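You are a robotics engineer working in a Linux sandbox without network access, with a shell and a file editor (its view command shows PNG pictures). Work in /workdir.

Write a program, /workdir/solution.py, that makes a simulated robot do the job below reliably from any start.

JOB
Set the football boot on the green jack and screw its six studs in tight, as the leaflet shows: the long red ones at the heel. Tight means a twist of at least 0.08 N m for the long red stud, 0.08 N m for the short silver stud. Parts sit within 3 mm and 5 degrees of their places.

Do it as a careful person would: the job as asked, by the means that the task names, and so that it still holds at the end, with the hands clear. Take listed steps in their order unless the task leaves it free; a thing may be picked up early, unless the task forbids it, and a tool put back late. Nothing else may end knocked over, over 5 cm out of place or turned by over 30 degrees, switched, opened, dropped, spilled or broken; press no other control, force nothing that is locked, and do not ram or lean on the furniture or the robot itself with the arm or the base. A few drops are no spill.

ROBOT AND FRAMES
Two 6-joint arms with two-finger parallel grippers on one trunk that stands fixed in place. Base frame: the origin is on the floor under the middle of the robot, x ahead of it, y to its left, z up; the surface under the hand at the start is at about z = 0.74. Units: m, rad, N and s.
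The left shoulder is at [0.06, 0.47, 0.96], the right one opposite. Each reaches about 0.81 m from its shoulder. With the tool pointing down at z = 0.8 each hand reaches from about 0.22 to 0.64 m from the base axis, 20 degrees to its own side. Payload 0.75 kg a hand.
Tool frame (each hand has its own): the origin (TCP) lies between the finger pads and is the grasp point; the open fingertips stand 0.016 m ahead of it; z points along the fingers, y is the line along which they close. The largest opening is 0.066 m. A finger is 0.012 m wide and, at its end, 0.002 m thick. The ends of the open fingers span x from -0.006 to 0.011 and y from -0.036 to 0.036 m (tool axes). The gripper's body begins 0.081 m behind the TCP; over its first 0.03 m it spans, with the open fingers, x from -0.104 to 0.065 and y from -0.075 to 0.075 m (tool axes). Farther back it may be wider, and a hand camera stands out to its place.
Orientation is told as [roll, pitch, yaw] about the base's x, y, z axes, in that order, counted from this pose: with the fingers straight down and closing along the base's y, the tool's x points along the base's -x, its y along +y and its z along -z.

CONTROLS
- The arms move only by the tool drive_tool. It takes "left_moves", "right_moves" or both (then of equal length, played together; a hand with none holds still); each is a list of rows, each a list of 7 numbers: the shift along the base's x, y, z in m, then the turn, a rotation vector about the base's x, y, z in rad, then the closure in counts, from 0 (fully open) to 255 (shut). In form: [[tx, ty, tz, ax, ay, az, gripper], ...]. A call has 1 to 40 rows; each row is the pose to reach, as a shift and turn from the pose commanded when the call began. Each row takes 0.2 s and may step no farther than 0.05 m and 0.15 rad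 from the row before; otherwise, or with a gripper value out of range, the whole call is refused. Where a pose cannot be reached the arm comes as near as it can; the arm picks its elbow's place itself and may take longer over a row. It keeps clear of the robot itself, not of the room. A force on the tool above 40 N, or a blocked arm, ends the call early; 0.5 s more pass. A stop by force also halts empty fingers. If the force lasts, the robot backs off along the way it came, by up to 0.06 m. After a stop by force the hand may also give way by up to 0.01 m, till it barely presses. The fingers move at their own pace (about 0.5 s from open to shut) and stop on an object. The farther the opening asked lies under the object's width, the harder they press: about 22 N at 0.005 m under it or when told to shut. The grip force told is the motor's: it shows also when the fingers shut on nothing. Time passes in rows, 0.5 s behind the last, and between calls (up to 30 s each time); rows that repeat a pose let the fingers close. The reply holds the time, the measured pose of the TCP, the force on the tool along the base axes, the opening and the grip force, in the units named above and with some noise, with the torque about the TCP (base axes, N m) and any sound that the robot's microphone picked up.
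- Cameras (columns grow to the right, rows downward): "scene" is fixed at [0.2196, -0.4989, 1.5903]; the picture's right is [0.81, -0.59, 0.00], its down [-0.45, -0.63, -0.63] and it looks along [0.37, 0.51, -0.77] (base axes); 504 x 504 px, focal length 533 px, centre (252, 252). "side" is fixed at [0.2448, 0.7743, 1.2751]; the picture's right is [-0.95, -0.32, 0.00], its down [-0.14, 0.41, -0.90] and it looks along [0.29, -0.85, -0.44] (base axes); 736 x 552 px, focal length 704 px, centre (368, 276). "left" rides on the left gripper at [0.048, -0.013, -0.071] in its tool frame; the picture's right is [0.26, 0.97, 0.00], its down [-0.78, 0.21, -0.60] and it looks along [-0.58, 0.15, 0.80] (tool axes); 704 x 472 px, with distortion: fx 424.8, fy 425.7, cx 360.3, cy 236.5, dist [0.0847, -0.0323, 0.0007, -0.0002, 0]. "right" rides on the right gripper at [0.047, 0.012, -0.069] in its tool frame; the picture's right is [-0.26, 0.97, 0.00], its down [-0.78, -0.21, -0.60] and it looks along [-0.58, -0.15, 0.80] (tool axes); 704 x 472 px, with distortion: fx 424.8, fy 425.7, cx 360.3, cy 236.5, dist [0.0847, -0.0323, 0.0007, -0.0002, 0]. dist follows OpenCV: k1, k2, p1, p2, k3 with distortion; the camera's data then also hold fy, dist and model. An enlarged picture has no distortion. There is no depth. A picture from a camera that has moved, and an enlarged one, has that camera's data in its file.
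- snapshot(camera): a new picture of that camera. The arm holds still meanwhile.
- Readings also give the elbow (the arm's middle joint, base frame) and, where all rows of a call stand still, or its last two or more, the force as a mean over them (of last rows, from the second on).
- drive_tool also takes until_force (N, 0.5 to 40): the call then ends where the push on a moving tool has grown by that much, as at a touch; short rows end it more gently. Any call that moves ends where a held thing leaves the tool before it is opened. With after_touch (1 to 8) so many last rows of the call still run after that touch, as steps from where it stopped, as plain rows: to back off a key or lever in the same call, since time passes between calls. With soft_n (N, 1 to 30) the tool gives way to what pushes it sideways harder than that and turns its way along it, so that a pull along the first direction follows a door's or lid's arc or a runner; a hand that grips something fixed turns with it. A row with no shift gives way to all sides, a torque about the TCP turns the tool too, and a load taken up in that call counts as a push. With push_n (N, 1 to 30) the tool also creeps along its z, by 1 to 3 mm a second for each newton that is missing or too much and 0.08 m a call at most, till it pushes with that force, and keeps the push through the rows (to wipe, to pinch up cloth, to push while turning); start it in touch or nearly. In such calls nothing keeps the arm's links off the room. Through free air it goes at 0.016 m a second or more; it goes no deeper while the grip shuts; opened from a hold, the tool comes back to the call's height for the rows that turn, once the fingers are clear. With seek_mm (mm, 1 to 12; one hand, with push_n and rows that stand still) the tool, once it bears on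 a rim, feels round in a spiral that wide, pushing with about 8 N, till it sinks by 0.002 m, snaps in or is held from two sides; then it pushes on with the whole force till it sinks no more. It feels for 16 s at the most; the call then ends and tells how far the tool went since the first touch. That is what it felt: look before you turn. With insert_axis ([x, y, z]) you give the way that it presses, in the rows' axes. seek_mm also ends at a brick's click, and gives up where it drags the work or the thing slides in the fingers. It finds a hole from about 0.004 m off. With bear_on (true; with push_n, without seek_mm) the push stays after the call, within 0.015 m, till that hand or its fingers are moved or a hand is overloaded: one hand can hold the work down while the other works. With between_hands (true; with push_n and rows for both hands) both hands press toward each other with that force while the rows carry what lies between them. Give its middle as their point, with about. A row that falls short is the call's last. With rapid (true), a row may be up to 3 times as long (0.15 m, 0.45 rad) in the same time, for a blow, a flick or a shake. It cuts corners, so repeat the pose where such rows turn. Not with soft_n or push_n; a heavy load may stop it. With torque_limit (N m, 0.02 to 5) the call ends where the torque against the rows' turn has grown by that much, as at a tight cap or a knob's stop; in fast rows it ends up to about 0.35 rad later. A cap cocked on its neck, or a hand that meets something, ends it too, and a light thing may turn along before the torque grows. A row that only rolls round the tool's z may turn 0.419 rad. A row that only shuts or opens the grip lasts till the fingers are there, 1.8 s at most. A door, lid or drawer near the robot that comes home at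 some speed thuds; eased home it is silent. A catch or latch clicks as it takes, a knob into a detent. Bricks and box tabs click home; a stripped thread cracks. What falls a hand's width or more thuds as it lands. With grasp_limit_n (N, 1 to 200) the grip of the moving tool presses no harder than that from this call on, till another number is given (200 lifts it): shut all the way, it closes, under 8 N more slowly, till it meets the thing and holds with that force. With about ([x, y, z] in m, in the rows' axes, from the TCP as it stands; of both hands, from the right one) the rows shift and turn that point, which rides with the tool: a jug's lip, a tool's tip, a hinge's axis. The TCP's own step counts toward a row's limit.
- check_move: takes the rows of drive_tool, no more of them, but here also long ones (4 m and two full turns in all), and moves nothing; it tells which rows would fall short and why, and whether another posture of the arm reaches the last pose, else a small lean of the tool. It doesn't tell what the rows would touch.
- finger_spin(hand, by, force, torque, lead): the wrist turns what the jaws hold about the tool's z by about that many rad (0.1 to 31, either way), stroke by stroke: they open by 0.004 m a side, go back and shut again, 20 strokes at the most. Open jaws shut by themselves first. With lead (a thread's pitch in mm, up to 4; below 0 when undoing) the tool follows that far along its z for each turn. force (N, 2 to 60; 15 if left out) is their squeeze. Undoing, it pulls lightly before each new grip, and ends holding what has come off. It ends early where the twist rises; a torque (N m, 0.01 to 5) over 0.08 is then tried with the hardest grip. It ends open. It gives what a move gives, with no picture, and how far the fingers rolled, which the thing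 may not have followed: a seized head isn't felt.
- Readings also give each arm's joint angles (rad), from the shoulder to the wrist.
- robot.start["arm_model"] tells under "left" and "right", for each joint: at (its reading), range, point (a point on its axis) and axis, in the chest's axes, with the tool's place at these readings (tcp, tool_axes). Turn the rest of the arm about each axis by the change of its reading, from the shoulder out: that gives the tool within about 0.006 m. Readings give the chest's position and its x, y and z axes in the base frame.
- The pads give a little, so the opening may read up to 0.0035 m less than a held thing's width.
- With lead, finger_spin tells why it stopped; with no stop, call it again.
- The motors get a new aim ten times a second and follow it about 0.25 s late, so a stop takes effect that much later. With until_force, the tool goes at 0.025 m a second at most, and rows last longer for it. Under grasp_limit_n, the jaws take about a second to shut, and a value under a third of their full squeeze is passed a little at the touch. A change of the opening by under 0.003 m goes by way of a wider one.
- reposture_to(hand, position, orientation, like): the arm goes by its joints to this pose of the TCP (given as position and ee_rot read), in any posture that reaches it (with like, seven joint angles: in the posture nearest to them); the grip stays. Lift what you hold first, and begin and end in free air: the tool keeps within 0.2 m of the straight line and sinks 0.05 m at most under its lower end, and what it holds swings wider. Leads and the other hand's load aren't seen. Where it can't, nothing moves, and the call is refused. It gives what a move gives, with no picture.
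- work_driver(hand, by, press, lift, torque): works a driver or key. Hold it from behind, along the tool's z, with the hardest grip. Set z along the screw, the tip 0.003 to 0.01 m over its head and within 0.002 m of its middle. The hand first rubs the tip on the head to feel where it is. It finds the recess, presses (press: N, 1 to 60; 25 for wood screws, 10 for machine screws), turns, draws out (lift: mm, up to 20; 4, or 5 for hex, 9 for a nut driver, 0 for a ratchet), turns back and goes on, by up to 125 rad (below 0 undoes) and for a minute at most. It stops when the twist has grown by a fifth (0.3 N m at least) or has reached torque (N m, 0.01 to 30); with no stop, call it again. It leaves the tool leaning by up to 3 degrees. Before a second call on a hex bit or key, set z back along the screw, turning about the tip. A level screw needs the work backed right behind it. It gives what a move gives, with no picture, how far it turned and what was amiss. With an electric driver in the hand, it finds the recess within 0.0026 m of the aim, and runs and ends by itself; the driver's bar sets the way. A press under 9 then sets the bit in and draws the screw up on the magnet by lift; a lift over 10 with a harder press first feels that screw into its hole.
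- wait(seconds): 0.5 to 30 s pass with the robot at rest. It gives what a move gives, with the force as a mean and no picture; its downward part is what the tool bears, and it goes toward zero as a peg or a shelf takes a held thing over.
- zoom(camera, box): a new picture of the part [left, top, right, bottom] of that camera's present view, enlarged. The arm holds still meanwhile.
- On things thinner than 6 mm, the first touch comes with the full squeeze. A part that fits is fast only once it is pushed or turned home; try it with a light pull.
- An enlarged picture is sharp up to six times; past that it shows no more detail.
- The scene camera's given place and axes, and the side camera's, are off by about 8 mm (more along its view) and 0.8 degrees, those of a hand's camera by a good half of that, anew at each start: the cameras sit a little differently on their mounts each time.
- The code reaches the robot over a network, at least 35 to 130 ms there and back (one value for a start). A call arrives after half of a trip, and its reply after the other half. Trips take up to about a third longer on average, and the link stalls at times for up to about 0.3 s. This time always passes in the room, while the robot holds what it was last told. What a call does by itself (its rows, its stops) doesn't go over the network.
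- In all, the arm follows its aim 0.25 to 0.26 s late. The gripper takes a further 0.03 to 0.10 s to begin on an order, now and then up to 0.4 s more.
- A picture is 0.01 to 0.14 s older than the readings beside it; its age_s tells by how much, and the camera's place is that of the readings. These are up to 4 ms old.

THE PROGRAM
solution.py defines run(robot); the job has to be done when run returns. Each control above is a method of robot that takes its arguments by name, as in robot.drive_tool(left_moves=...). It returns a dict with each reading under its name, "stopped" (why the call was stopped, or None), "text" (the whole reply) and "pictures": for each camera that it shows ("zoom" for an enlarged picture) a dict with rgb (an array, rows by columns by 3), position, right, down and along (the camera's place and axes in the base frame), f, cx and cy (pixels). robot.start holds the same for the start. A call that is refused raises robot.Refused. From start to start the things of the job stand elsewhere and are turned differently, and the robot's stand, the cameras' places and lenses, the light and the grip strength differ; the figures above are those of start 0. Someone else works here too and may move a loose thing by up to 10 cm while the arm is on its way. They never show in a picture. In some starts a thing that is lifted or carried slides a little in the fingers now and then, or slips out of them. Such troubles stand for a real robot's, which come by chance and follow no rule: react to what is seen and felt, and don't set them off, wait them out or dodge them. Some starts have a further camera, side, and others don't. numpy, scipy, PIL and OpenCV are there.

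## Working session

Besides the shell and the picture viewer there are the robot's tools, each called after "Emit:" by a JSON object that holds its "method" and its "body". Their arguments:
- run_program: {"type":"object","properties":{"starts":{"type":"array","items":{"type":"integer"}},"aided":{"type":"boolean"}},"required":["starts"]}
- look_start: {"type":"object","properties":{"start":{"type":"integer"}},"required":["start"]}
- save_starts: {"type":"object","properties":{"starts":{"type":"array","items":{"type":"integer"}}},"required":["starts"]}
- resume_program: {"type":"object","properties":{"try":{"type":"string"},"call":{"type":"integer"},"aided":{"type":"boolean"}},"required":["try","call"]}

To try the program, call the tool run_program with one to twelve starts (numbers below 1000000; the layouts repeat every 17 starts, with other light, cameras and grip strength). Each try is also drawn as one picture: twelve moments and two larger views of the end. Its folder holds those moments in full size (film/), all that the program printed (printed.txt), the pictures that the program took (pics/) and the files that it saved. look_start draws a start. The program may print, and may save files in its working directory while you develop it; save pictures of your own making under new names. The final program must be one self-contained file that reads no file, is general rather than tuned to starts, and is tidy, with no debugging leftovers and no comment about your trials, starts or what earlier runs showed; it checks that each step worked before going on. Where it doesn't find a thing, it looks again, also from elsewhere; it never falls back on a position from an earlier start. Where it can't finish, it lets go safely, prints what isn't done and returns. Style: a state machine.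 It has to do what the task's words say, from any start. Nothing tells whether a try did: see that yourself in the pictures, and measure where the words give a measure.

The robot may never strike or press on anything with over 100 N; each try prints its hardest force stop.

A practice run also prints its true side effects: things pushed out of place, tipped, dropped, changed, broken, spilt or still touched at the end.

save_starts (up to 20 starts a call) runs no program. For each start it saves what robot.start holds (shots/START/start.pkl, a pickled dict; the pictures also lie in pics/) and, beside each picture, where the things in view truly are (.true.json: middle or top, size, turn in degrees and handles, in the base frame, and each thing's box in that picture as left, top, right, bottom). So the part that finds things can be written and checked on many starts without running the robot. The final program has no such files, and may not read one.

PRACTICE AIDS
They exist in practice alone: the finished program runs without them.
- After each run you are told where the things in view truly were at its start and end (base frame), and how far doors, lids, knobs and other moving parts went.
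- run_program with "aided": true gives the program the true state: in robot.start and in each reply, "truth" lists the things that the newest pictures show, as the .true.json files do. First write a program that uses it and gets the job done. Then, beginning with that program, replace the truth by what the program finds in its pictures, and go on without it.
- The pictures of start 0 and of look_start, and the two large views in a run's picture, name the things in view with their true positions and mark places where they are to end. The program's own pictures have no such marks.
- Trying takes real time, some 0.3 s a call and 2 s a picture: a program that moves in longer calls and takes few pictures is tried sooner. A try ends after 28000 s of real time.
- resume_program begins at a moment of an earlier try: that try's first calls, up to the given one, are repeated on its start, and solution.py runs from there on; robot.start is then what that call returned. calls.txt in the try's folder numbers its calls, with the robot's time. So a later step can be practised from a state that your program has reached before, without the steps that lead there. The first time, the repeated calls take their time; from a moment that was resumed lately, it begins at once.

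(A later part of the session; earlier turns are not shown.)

```bash
cd /workdir && cat src/a_head.py src/b_arm.py
```

```text
"""Sets the football boot on the jack and screws its six studs in.

The jack stands beyond the reach of an upright tool, so the hands lean and turn each stud
about its own axis in strokes of a sixth of a turn. Every picture of a known part also
calibrates the arm that took it. Poses are 4 x 4 matrices; units are m, rad and N.
"""
from contextlib import suppress
from itertools import product

import cv2
import numpy as np
from scipy import ndimage
from scipy.spatial.transform import Rotation

MM = 0.001
DEG = np.pi / 180
X, Y, Z = np.eye(3)
TABLE = 0.74

# Boot frame: y towards the toe, z out of the sole, z = 0 at the sockets' mouths.
SOCKETS = MM * np.array([[-20.5, -86.9, 0], [20.5, -86.9, 0], [-26.0, 26.87, 0],
                         [24.0, 26.87, 0], [-22.14, 76.33, 0], [25.86, 76.33, 0]])
SOCKET_NAMES = 'far heel', 'near heel', 'far ball', 'near ball', 'far toe', 'near toe'
FAR_HEEL, NEAR_HEEL, FAR_BALL, NEAR_BALL, FAR_TOE, NEAR_TOE = range(6)
SOCKET_BORE, SOCKET_RING, SOCKET_BOSS, BOSS_RADIUS = 2.7 * MM, 3.97 * MM, 6.5 * MM, 9.8 * MM
SOLE_ON_BOARD = TABLE + 130 * MM
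SOLE_ON_JACK = 158.8 * MM
SOLE_AREA = 0.0148
BALANCE_EDGE = MM * np.array([-32.3, -11.2, -7])
LAST_HOLE = MM * np.array([0, -82.2, -108])
BOOT_WEIGHT = 3.0
TOE_REST = MM * np.array([0, 76, -36])
ROLL_AXIS, LEVEL = np.array([0, 0.85, 0.527]), 1.6 * DEG

# Jack frame: on the table under the plate's middle, y towards the fork.
PLATE = MM * np.array([44.7, 114.7, 15.55])
PLATE_ROUNDING = 4.55 * MM
BOLTS = np.array([[sx * 32 * MM, sy * 100 * MM, PLATE[2]] for sx in (1, -1) for sy in (1, -1)])
WASHER = 8.08 * MM
PIN_TOP = MM * np.array([0, -82.2, 68.2])
PIN_RADIUS = 4.37 * MM

# Block frame: the middle of its top, x along it. Stud frame: under the hexagon, x to a flat.
BLOCK_TOP = TABLE + 20 * MM
SEATS = MM * np.array([[x, y, 0] for x in (-50, 0, 50) for y in (-25, 25)])
FLATS = 16 * MM
HEX_HEIGHT = 8 * MM
STUD_HEIGHT = {'silver': 12.7 * MM, 'red': 17.7 * MM}
STUD_MIDDLE = 9 * MM * Z
SHANK_LENGTH = 5 * MM
SHANK_RADIUS = 2.5 * MM
STUD_TIP = -SHANK_LENGTH * Z
PITCH, THREAD_LENGTH = 0.8 * MM, 4.2 * MM

# Hand: the corners of a fingertip's inner face, the finger's edges, and the cameras' mounts.
OPEN = 0.066
TIP_NEAR, TIP_FAR = MM * np.array([8.3, 0, 16.9]), MM * np.array([-1.6, 0, 16.9])
TIP = (TIP_NEAR + TIP_FAR) / 2
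TIP_THICKNESS = 2.15 * MM
OUTER_EDGE, INNER_EDGE = np.array([0.207, 0.417, -1]), np.array([-0.345, 0.092, -1])
MOUNTS = {'left': [0.04823, -0.01276, -0.07021, -0.54403, -0.41814, 1.26401],
          'right': [0.04786, 0.01282, -0.07003, -0.44838, -0.5819, 1.75895]}
ARM_LENGTH, HAND_LENGTH, ELBOW_KINK = 0.606, 0.2, 0.197
EASY_REACH, FULL_REACH = 0.578, 0.597
SHOULDER_LIFTS = 14.2
LEAN, FULL_LEAN = 42 * DEG, 62 * DEG
STROKE, SHORT_STROKE = 60 * DEG, 46 * DEG
ROUND_STUD, CLEAR_OF_STUD = 26 * MM, 34 * MM
BOOT_GAPS, STUD_GAPS = (52 * MM, 65 * MM), (13.8 * MM, 16.5 * MM)

# Covariance of the pose of a part that may have been pushed about on the table.
MOVED = np.diag([0.01, 0.01, 0, 0, 0, 0.1]) ** 2


class Setback(Exception):
    """A step did not work."""


# ---------------------------------------------------------------- geometry

def unit(v):
    return v / np.maximum(np.linalg.norm(v, axis=-1, keepdims=True), 1e-12)


def pose(place=(0, 0, 0), axes=None):
    result = np.eye(4)
    result[:3, 3] = place
    if axes is not None:
        result[:3, :3] = axes
    return result


def turn(vector):
    return cv2.Rodrigues(np.asarray(vector, float))[0]


def from_vector(v):
    return pose(v[:3], turn(v[3:]))


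def to_vector(frame):
    return np.r_[frame[:3, 3], Rotation.from_matrix(frame[:3, :3]).as_rotvec()]


def inverse(frame):
    return pose(-frame[:3, 3] @ frame[:3, :3], frame[:3, :3].T)


def carry(frame, points):
    return np.asarray(points) @ frame[:3, :3].T + frame[:3, 3]


def apart(frame, other, points):
    """The farthest that any of a part's points lies from itself in two poses."""
    return np.linalg.norm(carry(frame, points) - carry(other, points), axis=-1).max()


def heading_of(v):
    return np.arctan2(v[1], v[0])


def wrapped(angle, period=2 * np.pi):
    return (angle + period / 2) % period - period / 2


def tilt_of(frame):
    return np.arccos(np.clip(frame[2, 2], -1, 1))


def leaning(heading, lean):
    """Axes of a tool whose fingers point down and, by the lean, towards the heading."""
    return turn(heading * Z) @ turn(-lean * Y) @ np.diag([-1.0, 1.0, -1.0])


def tool_at(place, axes, point=TIP):
    """Pose of the tool that has one of its points at the given place."""
    return pose(place - axes @ point, axes)


def about(point, vector):
    """A turn about a point."""
    return tool_at(point, turn(vector), point)


def eased(count):
    return (1 - np.cos(np.pi * np.arange(1, count + 1) / count)) / 2


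def between(start, goal, speed, point):
    """Poses, a row apart, that take a point of the tool straight from the start to the goal."""
    start = start @ pose(point)
    step = to_vector(inverse(start) @ goal @ pose(point))
    seconds = max(np.linalg.norm(step[:3]), 0.2 * np.linalg.norm(step[3:])) / speed
    return [start @ from_vector(step * share) @ pose(-point) for share in (0, *eased(int(seconds / 0.2) + 2))]


# ---------------------------------------------------------------- arms

class Link:
    """The robot and its latest readings."""

    def __init__(self, robot):
        self.robot = robot
        self.reading = robot.start

    def call(self, control, **arguments):
        try:
            reply = getattr(self.robot, control)(**arguments)
        except self.robot.Refused as refusal:
            raise Setback(f'{control} was refused: {refusal}')
        if 'left_position' in reply:
            self.reading = reply
        return reply


class Arm:
    """Kinematics, calibration and friction-compensated motion of one arm."""

    JOINTS = [0, 1, 3, 4, 5, 6]
    # Spread of the calibration: joint offsets, the base's pose and the camera's mount.
    SPREAD = np.r_[0.02, 0.01, 0.01, 0.04, 0.04, 0.04, [0.006] * 3, 0.003, 0.003, 0.001,
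                   0.003, 0.003, 0.007, [0.006] * 3]
    STIFFNESS = np.array([120.0, 125.0, 125.0, 42.0, 80.0, 30.0])
    DEAD_BAND = np.array([2.8, 3.0, 7.5, 3.5, 4.5, 4.5]) / 1000
    DEAD_BAND_PER_LOAD = np.array([0, 1.0, 0, 0, 0, 0]) / 1000
    SAG_PER_LOAD = np.array([0, 1.75, 1.6, 7.8, 5.0, 0]) / 1000
    LEAST_TRAVEL = np.array([0.3, 1.5, 1.0, 1.0, 1.0, 1.0]) / 1000
    UNSTEADINESS = np.array([0.3, 0.8, 0.5, 0.5, 0.4, 0.3]) * MM
    LEARNING = np.array([0.12, 0.2, 0.12, 0.06, 0.06, 0.06])
    TRIM_RANGE = np.array([3, 12, 14, 6, 6, 6]) / 1000
    BAND_RANGE = np.array([1.5, 8, 4, 2, 2, 2]) / 1000

    def __init__(self, link, side):
        self.link, self.side = link, side
        model = link.reading['arm_model'][side]
        chest = pose(link.reading['chest position'], np.array(link.reading['chest axes']).T)
        self.zero = np.array(model['at'])[self.JOINTS]
        self.limits = np.array(model['range'])[self.JOINTS]
        self.points = carry(chest, model['point'])[self.JOINTS]
        self.axes = unit(np.array(model['axis'])[self.JOINTS] @ chest[:3, :3].T)
        tool_axes = Rotation.from_matrix(np.array(model['tool_axes']).T).as_matrix()
        self.rest = chest @ pose(model['tcp'], tool_axes)
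        self.shoulder = self.points[1]
        self.outward = np.sign(self.shoulder[1])
        self.lens = Lens(link.reading['pictures'][side])
        self.calibration = np.zeros(18)
        self.reading_offset = np.zeros(3)
        self.commanded = self.read_pose()
        self.adrift = True
        self.opening = OPEN
        self.load = 0.0
        self.point = TIP
        self.usable = np.ones(6)
        self.allowance = np.zeros(3)
        self.trim, self.extra_band = np.zeros((2, 6))

    def read(self, name):
        return np.array(self.link.reading[f'{self.side}_{name}'])

    def read_pose(self):
        axes = Rotation.from_euler('xyz', self.read('ee_rot')).as_matrix() @ leaning(0, 0)
        return pose(self.read('position'), axes)

    def chain(self, joints):
        """The tool's pose, and a point and the axis of each joint, as the motors have it."""
        frame, points, axes = np.eye(4), [], []
        for point, axis, angle in zip(self.points, self.axes, joints - self.zero):
            points.append(carry(frame, point))
            axes.append(frame[:3, :3] @ axis)
            rotation = turn(axis * angle)
            frame = frame @ pose(point - rotation @ point, rotation)
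        return frame @ self.rest, np.array(points), np.array(axes)

    def unchain(self, goal, joints):
        """The joint angles at which the chain ends at the goal; None out of reach."""
        joints = np.array(joints, float)
        for _ in range(40):
            frame, points, axes = self.chain(joints)
            miss = np.r_[goal[:3, 3] - frame[:3, 3], to_vector(goal @ inverse(frame))[3:]]
            if np.abs(miss).max() < 2e-6:
                return joints
            slope = np.vstack([np.cross(axes, frame[:3, 3] - points).T, axes.T])
            step = np.linalg.solve(slope.T @ slope + 1e-7 * np.eye(6), slope.T @ miss)
            joints += step * min(1.0, 0.4 / np.abs(step).max())
        return None

    def joints(self, read_pose=None):
        """The motors' angles, refined by the finer reading of the tool's pose."""
        coarse = self.read('joint angles')[self.JOINTS]
        if read_pose is None:
            read_pose = pose(self.reading_offset) @ self.read_pose()
        fine = self.unchain(read_pose, coarse)
        return coarse if fine is None else fine

    def base(self):
        return pose(self.shoulder) @ from_vector(self.calibration[6:12]) @ pose(-self.shoulder)

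    def mount(self):
        return from_vector(MOUNTS[self.side]) @ from_vector(self.calibration[12:])

    def tool(self, joints=None):
        """Where the tool truly is."""
        joints = self.joints() if joints is None else joints
        return self.base() @ self.chain(joints + self.calibration[:6])[0]

    def stretch(self, goal):
        """How far the wrist is from the shoulder with the tool at the goal."""
        return np.linalg.norm(carry(inverse(self.base()) @ goal, -HAND_LENGTH * Z) - self.shoulder)

    def posture(self, goal):
        """Rough joint angles for a pose, with the elbow up and the wrist bent forwards."""
        wrist = carry(goal, -HAND_LENGTH * Z) - self.shoulder
        fold = np.arccos(min(np.linalg.norm(wrist) / ARM_LENGTH, 1))
        rise = np.arcsin(unit(wrist)[2])
        joints = np.array([heading_of(wrist) * self.axes[0, 2], np.pi / 2 - rise - fold - ELBOW_KINK,
                           2 * fold + ELBOW_KINK, 0, 0, 0])
        frame, _, axes = self.chain(joints)
        forearm = np.array([np.cross(axes[4], axes[3]), axes[4], axes[3]])
        joints[3:] = Rotation.from_matrix(forearm @ goal[:3, :3] @ frame[:3, :3].T @ forearm.T).as_euler('ZYZ')
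        joints[5] *= np.sign(axes[3] @ axes[5])
        return joints

    def solve(self, goal, near=None):
        """The motors' angles that truly bring the tool to the goal; None if there are none."""
        if self.stretch(goal) > FULL_REACH:
            return None
        goal = inverse(self.base()) @ goal
        joints = self.unchain(goal, self.posture(goal) if near is None else near + self.calibration[:6])
        if joints is None:
            return None
        joints -= self.calibration[:6]
        free = np.all((joints > self.limits[:, 0] + 0.06) & (joints < self.limits[:, 1] - 0.11))
        return joints if free and joints[4] > 0.12 else None

    def bearing(self, place):
        return heading_of(place - self.shoulder)

    def torques(self, joints, push=0.0):
        """What each joint bears of the arm's own weight, and of its load and a downward push."""
        frame, points, axes = self.chain(joints)
        weights = ((2, 11.8, (points[1] + points[2]) / 2), (3, 9.8, (points[2] + points[4]) / 2),
                   (4, 3.9, points[4]), (6, 9.8, carry(frame, [-0.008, 0, -0.11])))
        own = np.zeros(6)
        for count, weight, centre in weights:
            own[:count] -= weight * np.cross(axes[:count], centre - points[:count])[:, 2]
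        return own, (push - self.load) * np.cross(axes, carry(frame, TIP) - points)[:, 2]

    def strain(self, joints, weight):
        """What the shoulder bears with a further weight in the hand."""
        return sum(self.torques(joints, -weight))[1]

    def aim(self, joints, sense, push=0.0):
        """The command that brings the joints here, each moving in the given sense."""
        own, outer = self.torques(joints, push)
        band = self.DEAD_BAND + self.DEAD_BAND_PER_LOAD * (np.abs(own) + self.load) + self.extra_band
        return self.chain(joints + sense * band - self.SAG_PER_LOAD * own - outer / self.STIFFNESS + self.trim)[0]

    def send(self, commands, **options):
        """Plays commanded poses, one a row, splitting steps that are too long."""
        frames, before = [], self.commanded
        for command in commands:
            step = to_vector(inverse(before) @ command)
            parts = int(max(np.linalg.norm(step[:3]) / 0.045, np.linalg.norm(step[3:]) / 0.13)) + 1
            frames += [before @ from_vector(step * (k + 1) / parts) for k in range(parts)]
            before = command
        closure = float(np.clip(255 * (1 - self.opening / OPEN), 0, 255))
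        while frames:
            batch, frames = frames[:40], frames[40:]
            rows = [[*(frame[:3, 3] - self.commanded[:3, 3]).tolist(),
                     *to_vector(frame @ inverse(self.commanded))[3:].tolist(), closure]
                    for frame in batch]
            reply = self.link.call('drive_tool', **{f'{self.side}_moves': rows}, **options)
            if reply['stopped']:
                self.commanded, self.adrift = self.read_pose(), True
                raise Setback(reply['stopped'].split(';')[0])
            self.commanded = batch[-1]

    def lead(self, path, push=0.0):
        """The commands that take the joints along a path, each led by its dead band."""
        path = np.array(path)
        path = np.where(np.ptp(path, axis=0) > self.LEAST_TRAVEL, path, path[0])
        sense, commands = np.zeros(6), []
        for before, joints in zip(path, path[1:]):
            sense = np.clip(sense + (joints - before) / 0.0003, -1, 1)
            commands.append(self.aim(joints, sense, push))
        return commands + commands[-1:] * 2, sense

    def follow(self, path, push=0.0, free=True):
        """Moves through joint angles; long moves in free air teach the dead bands."""
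        start = self.joints()
        commands, sense = self.lead([start, *path], push)
        self.send(commands)
        if free:
            taught = (np.abs(sense) == 1) & (sense * (path[-1] - start) > 0.03)
            short = np.clip(path[-1] - self.joints(), -0.008, 0.008) * taught * self.LEARNING
            self.trim = np.clip(self.trim + short, -self.TRIM_RANGE, self.TRIM_RANGE)
            self.extra_band = np.clip(self.extra_band + sense * short, -self.BAND_RANGE, self.BAND_RANGE)

    def plan(self, goals):
        """The joint angles for each of a run of poses."""
        path = [self.joints()]
        for goal in goals:
            path.append(self.solve(goal, path[-1]))
            if path[-1] is None:
                raise Setback(f'the {self.side} hand cannot reach {goal[:3, 3].round(3)}')
        return path[1:]

    def trace(self, goals, **options):
        """Moves the tool through poses, one a row."""
        self.follow(self.plan(goals), **options)

    def line(self, goal, speed=0.08, **options):
        """Moves the fingertips straight to the goal."""
        self.trace(between(self.tool(), goal, speed, TIP)[1:], **options)

    def swing(self, goal, speed=0.6):
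        """Moves to the goal by the joints, never sinking under the lower of the two ends."""
        start, end = self.joints(), self.solve(goal)
        if end is None:
            raise Setback(f'the {self.side} hand cannot reach {goal[:3, 3].round(3)}')
        travel = np.abs((end - start) * [1.5, 1.5, 1.2, 0.7, 0.7, 0.7]).max()
        heights = self.tool(start)[2, 3], goal[2, 3]
        path = []
        for share in eased(int(travel / speed / 0.2) + 3):
            joints = start + share * (end - start)
            place = self.tool(joints)[:3, 3]
            dip = max(0.0, np.interp(share, (0, 1), heights) - place[2])
            joints[1] -= dip / np.linalg.norm((place - self.shoulder)[:2])
            path.append(joints)
        self.follow(path)

    def miss(self, goal):
        return carry(goal, self.point) - carry(self.tool(), self.point)

    def steps(self, goal):
        """For each choice of joints, their change towards a near goal and the squared miss that it leaves."""
        frame, points, axes = self.chain(self.joints() + self.calibration[:6])
        slope = np.vstack([np.cross(axes, carry(frame, self.point) - points).T, 0.04 * axes.T])
        miss = np.r_[self.miss(goal), 0.04 * to_vector(goal @ inverse(self.tool()))[3:]]
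        for used in np.array(list(product((1, 0), repeat=6))) * self.usable:
            if used.any():
                step = np.linalg.lstsq(slope * used, miss, rcond=1e-6)[0] * used
                yield step, np.sum((slope @ step - miss) ** 2)

    def nudge(self, goal):
        """Moves towards a near goal by the fewest joints that will do."""
        start = self.joints()
        step, _ = min(self.steps(goal), key=lambda each: each[1] + np.sum(self.UNSTEADINESS[each[0] != 0] ** 2))
        miss = self.miss(goal)  # dbg
        self.follow([start + share * step for share in eased(int(np.abs(step).max() / 0.01) + 2)])
        note('nudge', miss * 1000, 'step', step * 1000, 'short', (start + step - self.joints()) * 1000)  # dbg

    def settle(self, goal, across=0.7 * MM, height=MM, tries=8):
        """Nudges until the fingertips rest at the goal; tells whether they do."""
        for left in range(tries, -1, -1):
            miss = self.miss(goal)
            if np.linalg.norm(miss[:2]) < across and abs(miss[2]) < height:
                return True
            if left:
                self.nudge(goal)
        return False

    def glide(self, goals):
        """Moves through poses, allowing for what the arm has lately fallen short."""
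        self.send(self.lead(self.plan([pose(self.allowance) @ goal for goal in goals]))[0])

    def arrive(self, goal, rise=6 * MM):
        """Comes down to a near goal with a run-up that stretches the arm, so that no big joint sticks."""
        place, wrist = carry(goal, [self.point, -HAND_LENGTH * Z])
        lever = np.cross(wrist - place, unit(self.shoulder - wrist))
        bend = 5 * MM * lever / (lever @ lever)
        way_in = [pose(share * rise * Z) @ about(place, share * bend) @ goal for share in (1, *(1 - eased(8)))]
        self.glide(between(pose(-self.allowance) @ self.tool(), way_in[0], 0.03, self.point) + way_in[1:])

    def home_in(self, goal, across, height, tries=6):
        """Arrives again and again, learning the allowance, until the tool rests at the goal."""
        for attempt in range(tries):
            self.arrive(goal)
            miss = self.miss(goal)
            self.allowance = self.allowance + miss * (0.5 if attempt else 0.8)
            note('arrived', miss * 1000, 'allowance', self.allowance * 1000)  # dbg
            if np.linalg.norm(miss[:2]) < across and abs(miss[2]) < height:
                return True
        return False

    def gap(self):
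        return float(self.read('finger_gap'))

    def holds(self, gaps):
        return not self.opening and gaps[0] < self.gap() < gaps[1]

    def grip(self, opening, squeeze=200):
        self.opening = opening
        self.send([self.commanded] * 2, grasp_limit_n=squeeze)
        return self.gap()

    def reposture(self, goal):
        """Goes to a pose by the robot's own means, after which the commanded pose is known exactly."""
        angles = Rotation.from_matrix(goal[:3, :3] @ leaning(0, 0)).as_euler('xyz')
        self.link.call('reposture_to', hand=self.side, position=goal[:3, 3].tolist(), orientation=angles.tolist())
        self.commanded, self.adrift = goal, False

    def snapshot(self):
        view = View(self.link.call('snapshot', camera=self.side)['pictures'][self.side], self)
        offset = self.chain(view.joints)[0][:3, 3] - self.read('position')
        self.reading_offset = (self.reading_offset + offset) / 2
        return view

    def close_up(self, place, half_height=19 * MM):
        seen = carry(inverse(self.tool() @ self.mount()), place)
        half = np.minimum(half_height * self.lens.focal[1] / seen[2] / self.lens.size[1], 0.5) * self.lens.size
        middle = np.clip(self.lens.pixels(seen), half, self.lens.size - half)
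        box = [int(edge) for edge in (*(middle - half), *(middle + half))]
        return CloseUp(View(self.link.call('zoom', camera=self.side, box=box)['pictures']['zoom'], self))
```

```bash
cd /workdir && sed -n 1,420p src/e_job.py
```

```text
# ---------------------------------------------------------------- the job

class Job:
    """The state machine. A state is a method that returns the next one; after a setback comes the remedy."""

    PATIENCE = 7

    def __init__(self, robot):
        self.link = Link(robot)
        self.left, self.right = Arm(self.link, 'left'), Arm(self.link, 'right')
        self.bench = Bench([self.left, self.right])
        self.remedy, self.setbacks = self.look_round, 0
        self.views = []
        # The boot: whether it is on the jack, the tool's pose on it, and how it hangs over the pin.
        self.on_jack, self.roll = False, 0.0
        self.grasp = self.way_out = self.pitch = self.hole = None
        # The studs: the steps to come, how high they stand in the sockets, and which are tight.
        self.steps, self.heights, self.tight = [], {}, set()
        # The present step: its hand, ends and attitude, the stud's pose in the hand, and the stroke's progress.
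        self.arm = self.source = self.target = self.seat = self.heading = self.lean = None
        self.in_hand = self.stroke = self.turned = None

    def run(self, state):
        while state:
            checkpoint(self, state)  # dbg
            try:
                state = state()
            except Setback as setback:
                note('SETBACK', setback); tb(); ts()  # dbg
                print(f'{state.__name__}: {setback}')
                self.setbacks += 1
                state = self.remedy if self.setbacks < self.PATIENCE else self.give_up

    # ------------------------------------------------------------ getting about

    def parking_place(self, arm):
        return pose([0.3, 0.36 * arm.outward, TABLE + 0.29], leaning(0, 0))

    def park(self, arm):
        if np.linalg.norm(arm.miss(self.parking_place(arm))) > 0.03:
            arm.swing(self.parking_place(arm))
        if arm.adrift:
            arm.reposture(self.parking_place(arm))

    def withdraw(self, arm):
        """Takes a hand up off the work, clear of the boot on the jack, and parks it."""
        tool = arm.tool()
        rise = TABLE + SOLE_ON_JACK + 0.06 - carry(tool, TIP)[2]
        if rise > 0:
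            arm.line(pose(rise * Z + 0.2 * rise * unit(arm.shoulder - tool[:3, 3])) @ tool, 0.05)
        self.park(arm)

    def sweep(self, arm, ahead):
        """Pictures of an arm's half of the table."""
        views = []
        for heading in (0, -45, 15):
            arm.swing(pose([ahead, 0.23 * arm.outward, TABLE + 0.3], leaning(heading * DEG * arm.outward, 0)))
            views.append(arm.snapshot())
        return views

    def search(self, name, arm):
        """Takes in the rough pose of a part; after each setback it is sought from other places."""
        arm.opening = OPEN
        guess = self.bench.spot(name, self.views or self.sweep(arm, (0.34, 0.4, 0.28)[self.setbacks % 3]))
        if guess is None:
            raise Setback(f'the {name} is not seen')
        self.bench.put(name, guess, height=0.002)

    def look_round(self):
        """Sweeps both cameras over the table, which also shows how they sit on the hands."""
        self.views = []
        for arm in self.bench.arms:
            arm.reposture(pose([0.32, 0.26 * arm.outward, TABLE + 0.3], leaning(0, 0)))
        for arm in self.bench.arms:
            views = self.sweep(arm, (0.32, 0.37, 0.27)[self.setbacks % 3])
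            if not self.bench.see_fingers(views):
                raise Setback(f'the {arm.side} camera does not show its fingers')
            self.views += views
        return self.find_jack

    def find_jack(self):
        bench = self.bench
        self.search('jack', self.right)
        for arm in (self.right, self.left):
            self.park(bench.other(arm))
            seen = [bench.see_jack(bench.look(arm, carry(bench.where('jack'), BOLTS * [1.4, 1.15, 1]), *view))
                    for view in ((0, 0, 0.33), (20 * DEG * arm.outward, 10 * DEG, 0.33))]
            if not any(seen):
                raise Setback(f'the {arm.side} camera does not make out the jack')
        return self.find_boot

    # ------------------------------------------------------------ the boot

    def seated(self):
        return self.bench.where('jack') @ pose(SOLE_ON_JACK * Z)

    def roll_of(self, boot):
        return to_vector(inverse(self.seated()) @ boot)[3:] @ ROLL_AXIS

    def over_jack(self):
        return np.linalg.norm((self.left.tool() - self.seated())[:2, 3]) < 0.12

    def find_boot(self):
        bench, self.remedy = self.bench, self.recover_boot
        self.search('boot', self.left)
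        self.views = []
        for view in ((0, 0, 0.3), (25 * DEG, 20 * DEG, 0.24), (-20 * DEG, 5 * DEG, 0.22), (-35 * DEG, 35 * DEG, 0.22)):
            seen = bench.see_boot(bench.look(self.left, carry(bench.where('boot'), SOCKETS), *view), 5)
        if not seen:
            raise Setback("the boot's sockets are not made out")
        return self.reach_for_boot

    def boot_grasp(self):
        """The tool's pose where the boot balances, leaning sideways only as far as the reach asks."""
        for sideways in np.arange(8, 22, 2) * DEG:
            axes = turn(sideways * Y)
            grasp = tool_at(BALANCE_EDGE + axes @ (MM * np.array([30.7, 0, -7])), axes @ leaning(90 * DEG, LEAN))
            soles = self.bench.where('boot'), pose(0.02 * Z) @ self.seated()
            if max(self.left.stretch(sole @ grasp) for sole in soles) < EASY_REACH - 0.02:
                break
        return grasp, axes[:, 2]

    def reach_for_boot(self):
        """Comes down over the waist, where the boot is narrowest, and checks that it is still there."""
        arm, bench, self.remedy = self.left, self.bench, self.recover_boot
        boot = bench.where('boot')
        self.grasp, self.way_out = self.boot_grasp()
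        at_waist = pose(-14 * MM * Y) @ self.grasp
        for move, height, sockets in ((arm.swing, 0.08, 3), (arm.line, 0.04, 2)):
            move(bench.where('boot') @ pose(height * self.way_out) @ at_waist)
            if not bench.see_boot(arm.snapshot(), sockets) or apart(bench.where('boot'), boot, SOCKETS) > 6 * MM:
                raise Setback('the boot is no longer where it was')
        arm.line(bench.where('boot') @ at_waist, 0.04)
        arm.line(bench.where('boot') @ self.grasp, 0.02)
        arm.settle(bench.where('boot') @ self.grasp, MM, 1.5 * MM, 5)
        if np.linalg.norm(arm.miss(bench.where('boot') @ self.grasp)) > 4 * MM:
            raise Setback('the fingers do not get down beside the boot')
        arm.grip(0)
        if not arm.holds(BOOT_GAPS):
            raise Setback('the fingers are not round the boot')
        self.grasp = inverse(bench.where('boot')) @ arm.tool()
        return self.watch_boot if self.over_jack() else self.lift_boot

    def lift_boot(self):
        """Lifts the boot. If it is too far out for the shoulder's strength, its heel is first drawn nearer."""
        arm, boot = self.left, self.bench.where('boot')
        for angle in np.arange(0, 15, 2) * DEG:
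            start = boot @ about(TOE_REST, angle * Z) @ self.grasp
            if arm.strain(arm.plan([start])[0], BOOT_WEIGHT) < SHOULDER_LIFTS - 0.2 * self.setbacks:
                break
        if angle:
            arm.line(start, 0.02, free=False)
            st(arm, 'swivelled %.0f' % (angle / DEG)); tb()  # dbg
        start, arm.load = arm.tool(), BOOT_WEIGHT
        arm.line(pose(0.03 * Z) @ start, 0.02)
        if (arm.tool() - start)[2, 3] < 0.015:
            arm.line(start, 0.02, free=False)
            arm.grip(OPEN)
            raise Setback('the boot does not come up')
        arm.line(pose(0.095 * Z) @ start, 0.06)
        return self.carry_boot

    def carry_boot(self):
        arm, seated = self.left, self.seated()
        arm.swing(pose(0.055 * Z + 0.015 * unit(arm.shoulder - seated[:3, 3])) @ seated @ self.grasp, 0.35)
        return self.watch_boot

    def held_boot(self):
        """The held boot's pose in the jack's frame, as the right camera sees it."""
        boot = self.bench.see_held_boot(self.right.snapshot(), self.left.tool() @ inverse(self.grasp))
        if boot is None:
            raise Setback('the boot is not seen in the hand')
        self.grasp = inverse(boot) @ self.left.tool()
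        self.left.point = carry(inverse(self.grasp), LAST_HOLE)
        boot = inverse(self.bench.where('jack')) @ boot
        self.hole = carry(boot, LAST_HOLE) - PIN_TOP
        note('boot in jack', to_vector(boot) * 1000, 'hole-pin', self.hole * 1000, 'tip in boot', carry(self.grasp, TIP) * 1000)  # dbg
        return boot

    def hole_over_pin(self, height):
        """The tool's pose that has the last's hole so high over the pin."""
        for roll in np.arange(4) * DEG:
            boot = tool_at(PIN_TOP + MM * Y + height * Z, turn(self.pitch * X) @ turn(roll * Y), LAST_HOLE)
            goal = self.bench.where('jack') @ boot @ self.grasp
            if self.left.stretch(goal) < EASY_REACH - 0.006:
                break
        return goal

    def watch_boot(self):
        """Puts the right camera over the jack, and brings the boot down near the pin."""
        arm, bench = self.left, self.bench
        points = np.vstack([carry(pose(0.055 * Z) @ self.seated(), SOCKETS), carry(self.seated(), SOCKETS),
                            carry(bench.where('jack'), BOLTS)])
        bench.see_jack(bench.look(self.right, points, 0, 0, 0.33, TABLE + 0.27))
        self.pitch = np.clip(np.arcsin(self.held_boot()[2, 1]), -2 * DEG, 5 * DEG)
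        arm.load = BOOT_WEIGHT
        if self.hole[2] > 20 * MM:
            arm.line(self.hole_over_pin(12 * MM), 0.02)
            self.held_boot()
        # Out here the shoulder could not lift the boot again, so it keeps still.
        arm.usable[1] = 0
        return self.align_boot

    def align_boot(self):
        """Brings the last's hole over the pin."""
        arm = self.left
        if self.hole[2] < 0:
            arm.settle(pose((6 * MM - self.hole[2]) * Z) @ arm.tool(), 3 * MM, 3 * MM, 3)
        for _ in range(3):
            arm.settle(self.hole_over_pin(6 * MM), 0.8 * MM, 3 * MM, 4)
            self.held_boot()
            if np.linalg.norm(self.hole[:2] - [0, MM]) < 1.3 * MM:
                break
        return self.feel_for_pin

    def tremble(self, shift, rows):
        """Shifts the held boot with a tremor, which keeps it from sticking on the pin."""
        arm = self.left
        step, _ = next(arm.steps(pose(shift) @ arm.tool()))
        row = np.arange(1, rows + 1)[:, None]
        arm.follow(arm.joints() + row / rows * step + np.sin(row * np.pi / 3) * [0, 0, 0, 0, 0, 0.008], free=False)
        self.held_boot()

    def feel_for_pin(self):
        """Lowers the boot, and steers it off the pin's round top until the pin is in."""
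        for _ in range(4):
            self.tremble(self.bench.where('jack')[:3, :3] @ (-8 * MM * Z - self.hole), 24)
            if np.linalg.norm(self.hole[:2]) > 4 * MM:
                break
            if self.hole[2] < -4.5 * MM:
                return self.lower_boot
        raise Setback('the pin does not enter the last')

    def lower_boot(self):
        arm = self.left
        arm.usable[1] = 1
        for _ in range(4):
            left_to_go = (arm.tool() - self.seated() @ self.grasp)[2, 3]
            if left_to_go < 2.5 * MM:
                break
            self.tremble(-(left_to_go + 3 * MM) * Z, 18)
        arm.load, arm.point = 0, TIP
        boot = arm.tool() @ inverse(self.grasp)
        arm.line(rolled(boot, -self.roll_of(boot)) @ self.grasp, 0.02, free=False)
        arm.grip(OPEN)
        arm.line(pose(self.seated()[:3, :3] @ (0.05 * self.way_out - 0.01 * Y)) @ arm.tool(), 0.03)
        return self.check_boot

    def check_boot(self):
        """Looks at the boot on the jack with both cameras, which also fits both arms to its sockets."""
        bench, seen = self.bench, 0
        bench.put('boot', self.seated(), tilt=0.05)
        for arm in bench.arms:
            self.park(bench.other(arm))
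            arm.opening = OPEN
            for wish in ((0, 10 * DEG, 0.26), (0, 35 * DEG, 0.2)):
                view = bench.look(arm, carry(self.seated(), SOCKETS), *wish, TABLE + 0.21)
                seen += bench.see_boot(view, 5)
                bench.see_jack(view)
        note('seated', seen, to_vector(inverse(self.seated()) @ bench.where('boot')) * 1000, 'jack', to_vector(bench.where('jack')) * 1000); tb()  # dbg
        if seen < 2:
            raise Setback('the boot is not seen on the jack')
        self.roll = self.roll_of(bench.where('boot'))
        level = rolled(bench.where('boot'), -self.roll)
        if apart(level, self.seated(), [LAST_HOLE, TOE_REST]) > 3 * MM:
            self.park(self.right)
            self.remedy = self.reach_for_boot
            raise Setback('the boot does not sit right on the jack')
        if abs(self.roll) > LEVEL / 2:
            self.park(self.right)
            bench.put('boot', level)
            self.remedy = self.level_boot
            raise Setback('the boot leans on the jack')
        self.on_jack = True
        return self.plan_studs

    def recover_boot(self):
        """Goes on from wherever the boot is now: in the hand, on the jack or on its board."""
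        arm, self.views = self.left, []
        if arm.holds(BOOT_GAPS):
            if self.over_jack():
                return self.watch_boot
            self.put_down(arm)
        arm.usable[1], arm.load, arm.point = 1, 0, TIP
        at_jack = self.over_jack()
        arm.grip(OPEN)
        self.park(self.right)
        self.withdraw(arm)
        return self.check_boot if at_jack else self.find_boot

    # ------------------------------------------------------------ fetching a stud

    def socket(self):
        return self.bench.where('boot') @ pose(SOCKETS[self.target])

    def start_heading(self, arm, socket):
        return arm.bearing(carry(self.bench.where('boot'), SOCKETS[socket])) + STROKE / 2

    def least_lean(self, arm, socket, heading):
        """How far a hand has to lean to reach a socket with ease."""
        place = carry(self.bench.where('boot'), SOCKETS[socket] + 5 * MM * Z)
        return next((lean for lean in np.arange(LEAN, FULL_LEAN, 2 * DEG)
                     if arm.stretch(tool_at(place, leaning(heading, lean), TIP_NEAR)) < EASY_REACH - 0.006), FULL_LEAN)

    def plan_studs(self):
        """Lists the steps as a hand, a source and a socket; from a socket to itself means screwing in.

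        Only the right hand reaches the block, and only the left one can turn the heel's studs. So these go by way
        of a socket that both reach. If that is in the forefoot, they wait loose in the heel until their turn.
        """
        left, right = self.left, self.right

        def fit(*sockets):
            return [step for socket in sockets for step in ((right, 'silver', socket), (right, socket, socket))]

        if self.least_lean(right, NEAR_HEEL, self.start_heading(left, NEAR_HEEL) + STROKE) < FULL_LEAN:
            self.steps = [*fit(FAR_BALL, NEAR_BALL, FAR_TOE, NEAR_TOE),
                          (right, 'red', NEAR_HEEL), (left, NEAR_HEEL, FAR_HEEL), (left, FAR_HEEL, FAR_HEEL),
                          (right, 'red', NEAR_HEEL), (left, NEAR_HEEL, NEAR_HEEL)]
        else:
            self.steps = [*fit(FAR_BALL, FAR_TOE, NEAR_TOE),
                          (right, 'red', NEAR_BALL), (left, NEAR_BALL, FAR_HEEL),
                          (right, 'red', NEAR_BALL), (left, NEAR_BALL, NEAR_HEEL),
                          *fit(NEAR_BALL), (left, NEAR_HEEL, NEAR_HEEL), (left, FAR_HEEL, FAR_HEEL)]
        return self.begin_step

    def begin_step(self):
        if not self.steps:
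            return self.finish
        self.arm, self.source, self.target = self.steps[0]
        self.remedy = self.recover_stud
        if self.source in self.heights:
            self.face(self.source)
            return self.come_round_stud
        self.face(self.target)
        return self.find_block

    def face(self, socket):
        """Makes a socket the target. A red stud is set there with its flats as the left hand wants them."""
        arm = self.arm
        self.target, self.heading, self.stroke = socket, self.start_heading(arm, socket), STROKE
        if self.source == 'red':
            self.heading = self.start_heading(self.left, socket) + STROKE
        elif arm is self.right and self.least_lean(arm, socket, self.heading) > 55 * DEG:
            self.heading, self.stroke = self.heading - (STROKE - SHORT_STROKE) / 2, SHORT_STROKE
        if self.in_hand is None:
            self.lean = self.least_lean(arm, socket, self.heading)
        note('face', arm.side, self.source, socket, 'heading %.0f lean %.0f stroke %.0f' % (self.heading / DEG, self.lean / DEG, self.stroke / DEG))  # dbg

    def step_done(self):
        self.steps, self.setbacks = self.steps[1:], 0

    def look_at_block(self, *wish):
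        seats = carry(self.bench.where('block'), SEATS[list(self.bench.stock), None] + ring(15 * MM, 6 * MM, 4))
        return self.bench.see_block(self.bench.look(self.right, seats.reshape(-1, 3), *wish, TABLE + 0.2))

    def find_block(self):
        self.right.opening = OPEN
        if 'block' not in self.bench.parts or not self.look_at_block(30 * DEG, 10 * DEG, 0.25):
            self.search('block', self.right)
            if not any([self.look_at_block(0, 0, 0.27), self.look_at_block(45 * DEG, 20 * DEG, 0.22)]):
                raise Setback('the studs are not made out in their block')
        return self.reach_for_stud

    def stud_grasp(self):
        """The seat and the heading at which the right hand has the most room to take a stud."""
        arm, stock, block, options = self.right, self.bench.stock, self.bench.where('block'), []
        tops = carry(block, [SEATS[seat] + STUD_HEIGHT[colour] * Z for seat, colour in stock.items()])
        for seat, sixth in product(stock, range(6)):
            place, heading = carry(block, SEATS[seat]), heading_of(block[:3, 1]) + sixth * STROKE
            aside = wrapped(heading - arm.bearing(place))
            if stock[seat] == self.source and 0 < aside < 100 * DEG:
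                goal = tool_at(place, leaning(heading, self.lean), TIP_NEAR)
                joints = arm.solve(goal)
                if joints is not None and arm.stretch(goal) < EASY_REACH:
                    sight = np.linspace(place, carry(goal, arm.mount()[:3, 3]), 3)[1:, None]
                    room = np.linalg.norm(sight - tops, axis=-1).min()
                    merit = min(room / 0.04, 1) + min(joints[4] / 0.5, 1) - 0.2 * abs(aside - 50 * DEG)
                    options.append((merit, seat, heading))
        if not options:
            raise Setback(f'no {self.source} stud is within reach')
        note('grasp', np.array(max(options)))  # dbg
        return max(options)[1:]

    def reach_for_stud(self):
        """Comes down round a stud in the block, checking on the way that it is still there."""
        arm, bench = self.right, self.bench
        self.seat, heading = self.stud_grasp()

        def over(height):
            place = carry(bench.where('block'), SEATS[self.seat] + height * Z)
            return tool_at(place, leaning(heading, self.lean), TIP_NEAR)

        arm.opening, arm.point = CLEAR_OF_STUD, TIP_NEAR
        arm.swing(over(0.18))
        arm.line(over(26 * MM))
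        for height in (12 * MM, 2.5 * MM):
            close_up = arm.close_up(carry(over(5 * MM), TIP_NEAR))
            if not bench.see_detail(close_up, 'block', pose(SEATS[self.seat]), stud_edges):
                raise Setback('the stud is no longer where it was')
            arm.home_in(over(height), 1.2 * MM, 1.5 * MM)
        self.take_stud(carry(bench.where('block'), SEATS[self.seat]))
        arm.line(over(0.18))
        return self.carry_stud

    def take_stud(self, place):
        """Shuts the fingers on the stud that stands here and draws it out of its hole."""
        arm = self.arm
        arm.grip(0)
        if not arm.holds(STUD_GAPS):
            raise Setback('the fingers are not on the flats of a stud')
        tool = arm.tool()
        self.in_hand = inverse(tool) @ pose(place, turn(heading_of(tool[:3, 1]) * Z))
        self.in_hand[1, 3] = 0
        self.heights.pop(self.source, None)
        self.face(self.steps[0][2])
        arm.line(pose(15 * MM * Z) @ tool, 0.012)

    def stud_over(self, height):
        """The tool's pose that has the held stud upright, with its tip so high over the socket."""
```

```bash
cd /workdir && sed -n 420,700p src/e_job.py
```

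```text
        """The tool's pose that has the held stud upright, with its tip so high over the socket."""
        self.arm.point = carry(self.in_hand, STUD_TIP)
        stud = tool_at(self.socket()[:3, 3] + height * Z, turn((self.heading + np.pi / 2) * Z), STUD_TIP)
        return stud @ inverse(self.in_hand)

    def carry_stud(self):
        """Brings the stud over its socket, and the other hand to where it sees both from the side."""
        arm, watcher = self.arm, self.bench.other(self.arm)
        arm.swing(self.stud_over(0.04))
        across = (85, 70, 100)[self.setbacks % 3] * DEG * arm.outward
        goal = self.bench.watchpoint(watcher, self.socket()[:3, 3], self.heading + across)
        watcher.opening = OPEN
        watcher.swing(pose(0.03 * Z - 0.05 * goal[:3, 2]) @ goal)
        watcher.line(goal)
        arm.line(self.stud_over(13 * MM), 0.03)
        arm.home_in(self.stud_over(7 * MM), 2 * MM, 2 * MM)
        return self.set_stud

    def watch_stud(self):
        """Where the held stud's tip is from the socket, as both cameras see it."""
        socket, tool = self.socket(), self.arm.tool()
        close_ups = [arm.close_up(socket[:3, 3] + 7 * MM * Z) for arm in self.bench.arms]
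        stud = stud_at_socket(close_ups, socket, tool @ self.in_hand)
        overlay(close_ups, socket, stud)  # dbg
        if stud is None:
            raise Setback('the stud is not seen over its socket')
        self.in_hand = inverse(tool) @ stud
        note('tip', (carry(stud, STUD_TIP) - socket[:3, 3]) * 1000, 'tilt', stud[:2, 2] / DEG, 'in hand', (carry(self.in_hand, STUD_TIP) - TIP_NEAR) * 1000)  # dbg
        return carry(stud, STUD_TIP) - socket[:3, 3]

    def set_stud(self):
        """Lowers the stud until both cameras show its tip in the socket."""
        arm = self.arm
        self.watch_stud()
        for _ in range(8):
            arm.home_in(self.stud_over(3 * MM), 0.8 * MM, 1.2 * MM, 4)
            arm.arrive(self.stud_over(-2.5 * MM), 8 * MM)
            tip = self.watch_stud()
            if np.linalg.norm(tip[:2]) < 0.8 * MM and tip[2] < -0.45 * MM:
                self.withdraw(self.bench.other(arm))
                return self.start_thread if self.steps[1] == (arm, self.target, self.target) else self.leave_stud
        raise Setback('the stud does not go into its socket')

    def let_stud_stand(self, turned):
        self.arm.grip(ROUND_STUD)
        self.bench.stock.pop(self.seat, None)
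        self.arm.point, self.in_hand, self.turned = TIP_NEAR, None, turned
        self.heights[self.target] = THREAD_LENGTH - PITCH * turned / (2 * np.pi)
        self.step_done()

    def leave_stud(self):
        """Leaves the stud standing loose in its socket."""
        self.let_stud_stand(0)
        self.withdraw(self.arm)
        return self.begin_step

    def come_round_stud(self):
        """Brings the open fingers down round the stud that stands in the socket."""
        arm = self.arm
        self.turned = self.lengthwise()
        arm.opening, arm.point = CLEAR_OF_STUD, TIP_NEAR
        arm.swing(pose(0.05 * Z) @ self.round_stud(self.turned))
        arm.line(pose(20 * MM * Z) @ self.round_stud(self.turned), 0.04)
        for height in (10 * MM, 0):
            self.bench.see_detail(arm.close_up(self.socket()[:3, 3] + 7 * MM * Z), 'boot',
                                  pose(SOCKETS[self.target]), boss_edges)
            arm.home_in(pose(height * Z) @ self.round_stud(self.turned), 0.8 * MM, 1.5 * MM)
        self.stud_height()
        return self.screw_stud if self.target == self.steps[0][2] else self.pass_stud_on

    def pass_stud_on(self):
        self.take_stud(self.socket()[:3, 3] + self.heights[self.target] * Z)
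        self.arm.line(pose(0.02 * Z) @ self.arm.tool())
        return self.carry_stud

    # ------------------------------------------------------------ screwing a stud in

    def start_thread(self):
        """Gives the stud its first stroke before the fingers let go of it."""
        start, place = self.stud_over(-1.5 * MM), self.socket()[:3, 3]
        self.arm.glide([about(place, -share * self.stroke * Z) @ start for share in (0, *eased(12))])
        self.let_stud_stand(self.stroke)
        self.stud_height()
        return self.screw_stud

    def round_stud(self, turned):
        """The tool's pose with the fingers at the stud's flats, so far into a stroke."""
        place = self.socket()[:3, 3] + (2.8 * MM + 0.7 * max(self.heights[self.target], 0)) * Z
        return tool_at(place, leaning(self.heading - turned, self.lean), TIP_NEAR)

    def lengthwise(self):
        """The end of the stroke at which the fingers point more along the boot."""
        along = heading_of(self.socket()[:3, 1])
        return min((0, self.stroke), key=lambda turned: abs(wrapped(self.heading - turned - along, np.pi)))

    def turn_to(self, turned):
        shares = eased(int(abs(turned - self.turned) / self.stroke * 6) + 3)
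        self.arm.glide([self.round_stud(self.turned + share * (turned - self.turned)) for share in (0, *shares)])
        self.turned = turned

    def new_grip(self):
        """Opens the fingers, swings back to the start of the stroke and shuts them there; gives their gap."""
        arm = self.arm
        if self.turned:
            if not arm.opening:
                arm.grip(ROUND_STUD)
            self.turn_to(0)
            arm.allowance = arm.allowance + 0.35 * arm.miss(self.round_stud(0))
        miss = arm.miss(self.round_stud(0))
        if np.linalg.norm(miss[:2]) > 1.6 * MM or abs(miss[2]) > 2 * MM:
            arm.home_in(self.round_stud(0), 1.2 * MM, 1.5 * MM)
        gap = arm.grip(0)
        note('grip %.2f' % (self.heights[self.target] * 1000), miss * 1000, 'gap %.1f' % (gap * 1000))  # dbg
        if gap < STUD_GAPS[0]:
            raise Setback('the fingers are not on the flats of a stud')
        return gap

    def stud_height(self):
        """How far the stud's hexagon stands over its socket, seen between the open fingers."""
        socket = self.socket()
        close_up = self.arm.close_up(socket[:3, 3] + 5 * MM * Z)
        stud = stud_in_socket(close_up, socket, self.heights[self.target])
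        overlay([close_up], socket, stud)  # dbg
        if stud is None:
            raise Setback('the stud is not seen in its socket')
        note('height', (stud - socket)[:3, 3] * 1000, 'expected %.2f' % (self.heights[self.target] * 1000), 'off', close_up.offset / 12.4)  # dbg
        self.heights[self.target] = (stud - socket)[2, 3]
        return self.heights[self.target]

    def screw_stud(self):
        """Makes whole strokes until the stud is nearly down. What a short one lacks, the next grip makes up."""
        height = self.heights[self.target]
        strokes = min(int(np.ceil((height - 0.5 * MM) / (PITCH / 6))), 10)
        if strokes < 3:
            return self.tighten_stud
        for _ in range(strokes):
            self.new_grip()
            self.turn_to(self.stroke)
            self.heights[self.target] -= PITCH / 6
        self.arm.grip(ROUND_STUD)
        if self.stud_height() > height - 0.3 * strokes * PITCH / 6:
            raise Setback('the stud does not go down')
        return self.screw_stud

    def tighten_stud(self):
        """Turns on in small steps until the stud stands and its hexagon prises the fingers apart.

        That takes their squeeze times the width of a flat, about 0.2 N m.
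        """
        arm = self.arm
        for _ in range(12):
            gap = self.new_grip()
            for turned in self.stroke * np.arange(1, 5) / 4:
                self.turn_to(turned)
                note('step', arm.gap() * 1000, arm.read('moment'), arm.read('grasp_force'))  # dbg
                if arm.gap() > gap + 0.5 * MM:
                    arm.grip(CLEAR_OF_STUD)
                    self.heights[self.target] = 0
                    return self.check_stud
                gap = min(gap, arm.gap())
        raise Setback('the stud does not get tight')

    def check_stud(self):
        """Tightening rolls the boot; a light pinch on the stud brings it back. Then the stud must show down."""
        arm = self.arm
        self.turn_to(self.lengthwise())
        arm.home_in(self.round_stud(self.turned), 0.6 * MM, 2 * MM, 4)
        arm.grip(0, 6)
        arm.grip(CLEAR_OF_STUD)
        if abs(self.stud_height()) > 0.6 * MM:
            raise Setback('the stud does not show down on its socket')
        tb(); ts()  # dbg
        self.tight.add(self.target)
        self.step_done()
        self.withdraw(arm)
        return self.inspect_boot

    # ------------------------------------------------------------ keeping the work in order

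    def free_arm(self):
        return self.right if self.left.holds(STUD_GAPS) else self.left

    def inspect_boot(self):
        """Sees whether the boot still stands level on the jack."""
        arm, boot = self.free_arm(), self.bench.where('boot')
        arm.opening = OPEN
        view = self.bench.look(arm, carry(boot, SOCKETS), -35 * DEG * arm.outward, 20 * DEG, 0.2, TABLE + 0.22)
        roll = boot_roll(CloseUp(view), boot, self.heights)
        if roll is None:
            raise Setback('the boot is not made out on the jack')
        self.roll = roll
        if abs(roll) > LEVEL:
            self.remedy = self.level_boot
            raise Setback('the boot has rolled on the jack')
        self.park(arm)
        return self.begin_step if self.in_hand is None else self.carry_stud

    def level_boot(self):
        """Takes the boss of a socket between the fingers and guides it back to its place."""
        arm, boot = self.free_arm(), self.bench.where('boot')
        self.remedy = self.recover_stud if self.on_jack else self.recover_boot
        for socket, aside in ((NEAR_HEEL, 45 * DEG), (NEAR_HEEL, 20 * DEG), (NEAR_BALL, 20 * DEG)):
            place = carry(boot, SOCKETS[socket] - 3.5 * MM * Z)
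            heading = arm.bearing(place) - aside * arm.outward
            lean = self.least_lean(arm, socket, heading)
            if lean < FULL_LEAN:
                break
        level = tool_at(place + turn(heading * Z) @ (1.5 * MM * X), leaning(heading, lean), TIP_NEAR)
        start = rolled(boot, self.roll) @ inverse(boot) @ level
        arm.opening, arm.point = CLEAR_OF_STUD, TIP_NEAR
        arm.swing(pose(0.05 * Z) @ start)
        arm.line(pose(0.02 * Z) @ start, 0.04)
        for height in (10 * MM, 0):
            arm.home_in(pose(height * Z) @ start, 1.5 * MM, MM, 4)
        arm.grip(2 * BOSS_RADIUS + 1.5 * MM)
        arm.glide(between(start, level, 0.01, TIP_NEAR))
        arm.grip(0, 6)
        note('levelled', arm.miss(level) * 1000, arm.gap())  # dbg
        arm.grip(CLEAR_OF_STUD)
        self.withdraw(arm)
        return self.inspect_boot if self.on_jack else self.check_boot

    def recover_stud(self):
        """Goes on from wherever the stud is now: in the hand, in its socket or in the block."""
        arm = self.arm
        self.withdraw(self.bench.other(arm))
        if self.in_hand is None or not arm.holds(STUD_GAPS):
            self.in_hand = None
            arm.grip(CLEAR_OF_STUD)
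        self.withdraw(arm)
        return self.inspect_boot

    # ------------------------------------------------------------ ending

    def put_down(self, arm):
        """Lowers what a hand holds until it rests on something."""
        start, arm.load = arm.tool(), 0
        for depth in np.arange(0.01, carry(start, TIP)[2] - TABLE - 0.005, 0.01):
            goal = pose(-depth * Z) @ start
            arm.line(goal, 0.04, free=False)
            if arm.miss(goal)[2] < -0.012:
                break

    def give_up(self):
        for arm in self.bench.arms:
            with suppress(Setback):
                if self.in_hand is not None and arm.holds(STUD_GAPS):
                    self.withdraw(arm)
                    self.put_down(arm)
                elif arm.holds(BOOT_GAPS):
                    self.put_down(arm)
            with suppress(Setback):
                arm.grip(OPEN)
                self.withdraw(arm)
        return self.finish

    def finish(self):
        undone = ['the boot is not set level on the jack'] * (not self.on_jack or bool(abs(self.roll) > LEVEL))
        undone += [f'no tight stud at the {name}' for k, name in enumerate(SOCKET_NAMES) if k not in self.tight]
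        print(f'Not done: {"; ".join(undone)}.' if undone else 'Done: the boot is on the jack, with six tight studs.')


def run(robot):
    job = Job(robot)
    job.run(job.look_round)
```

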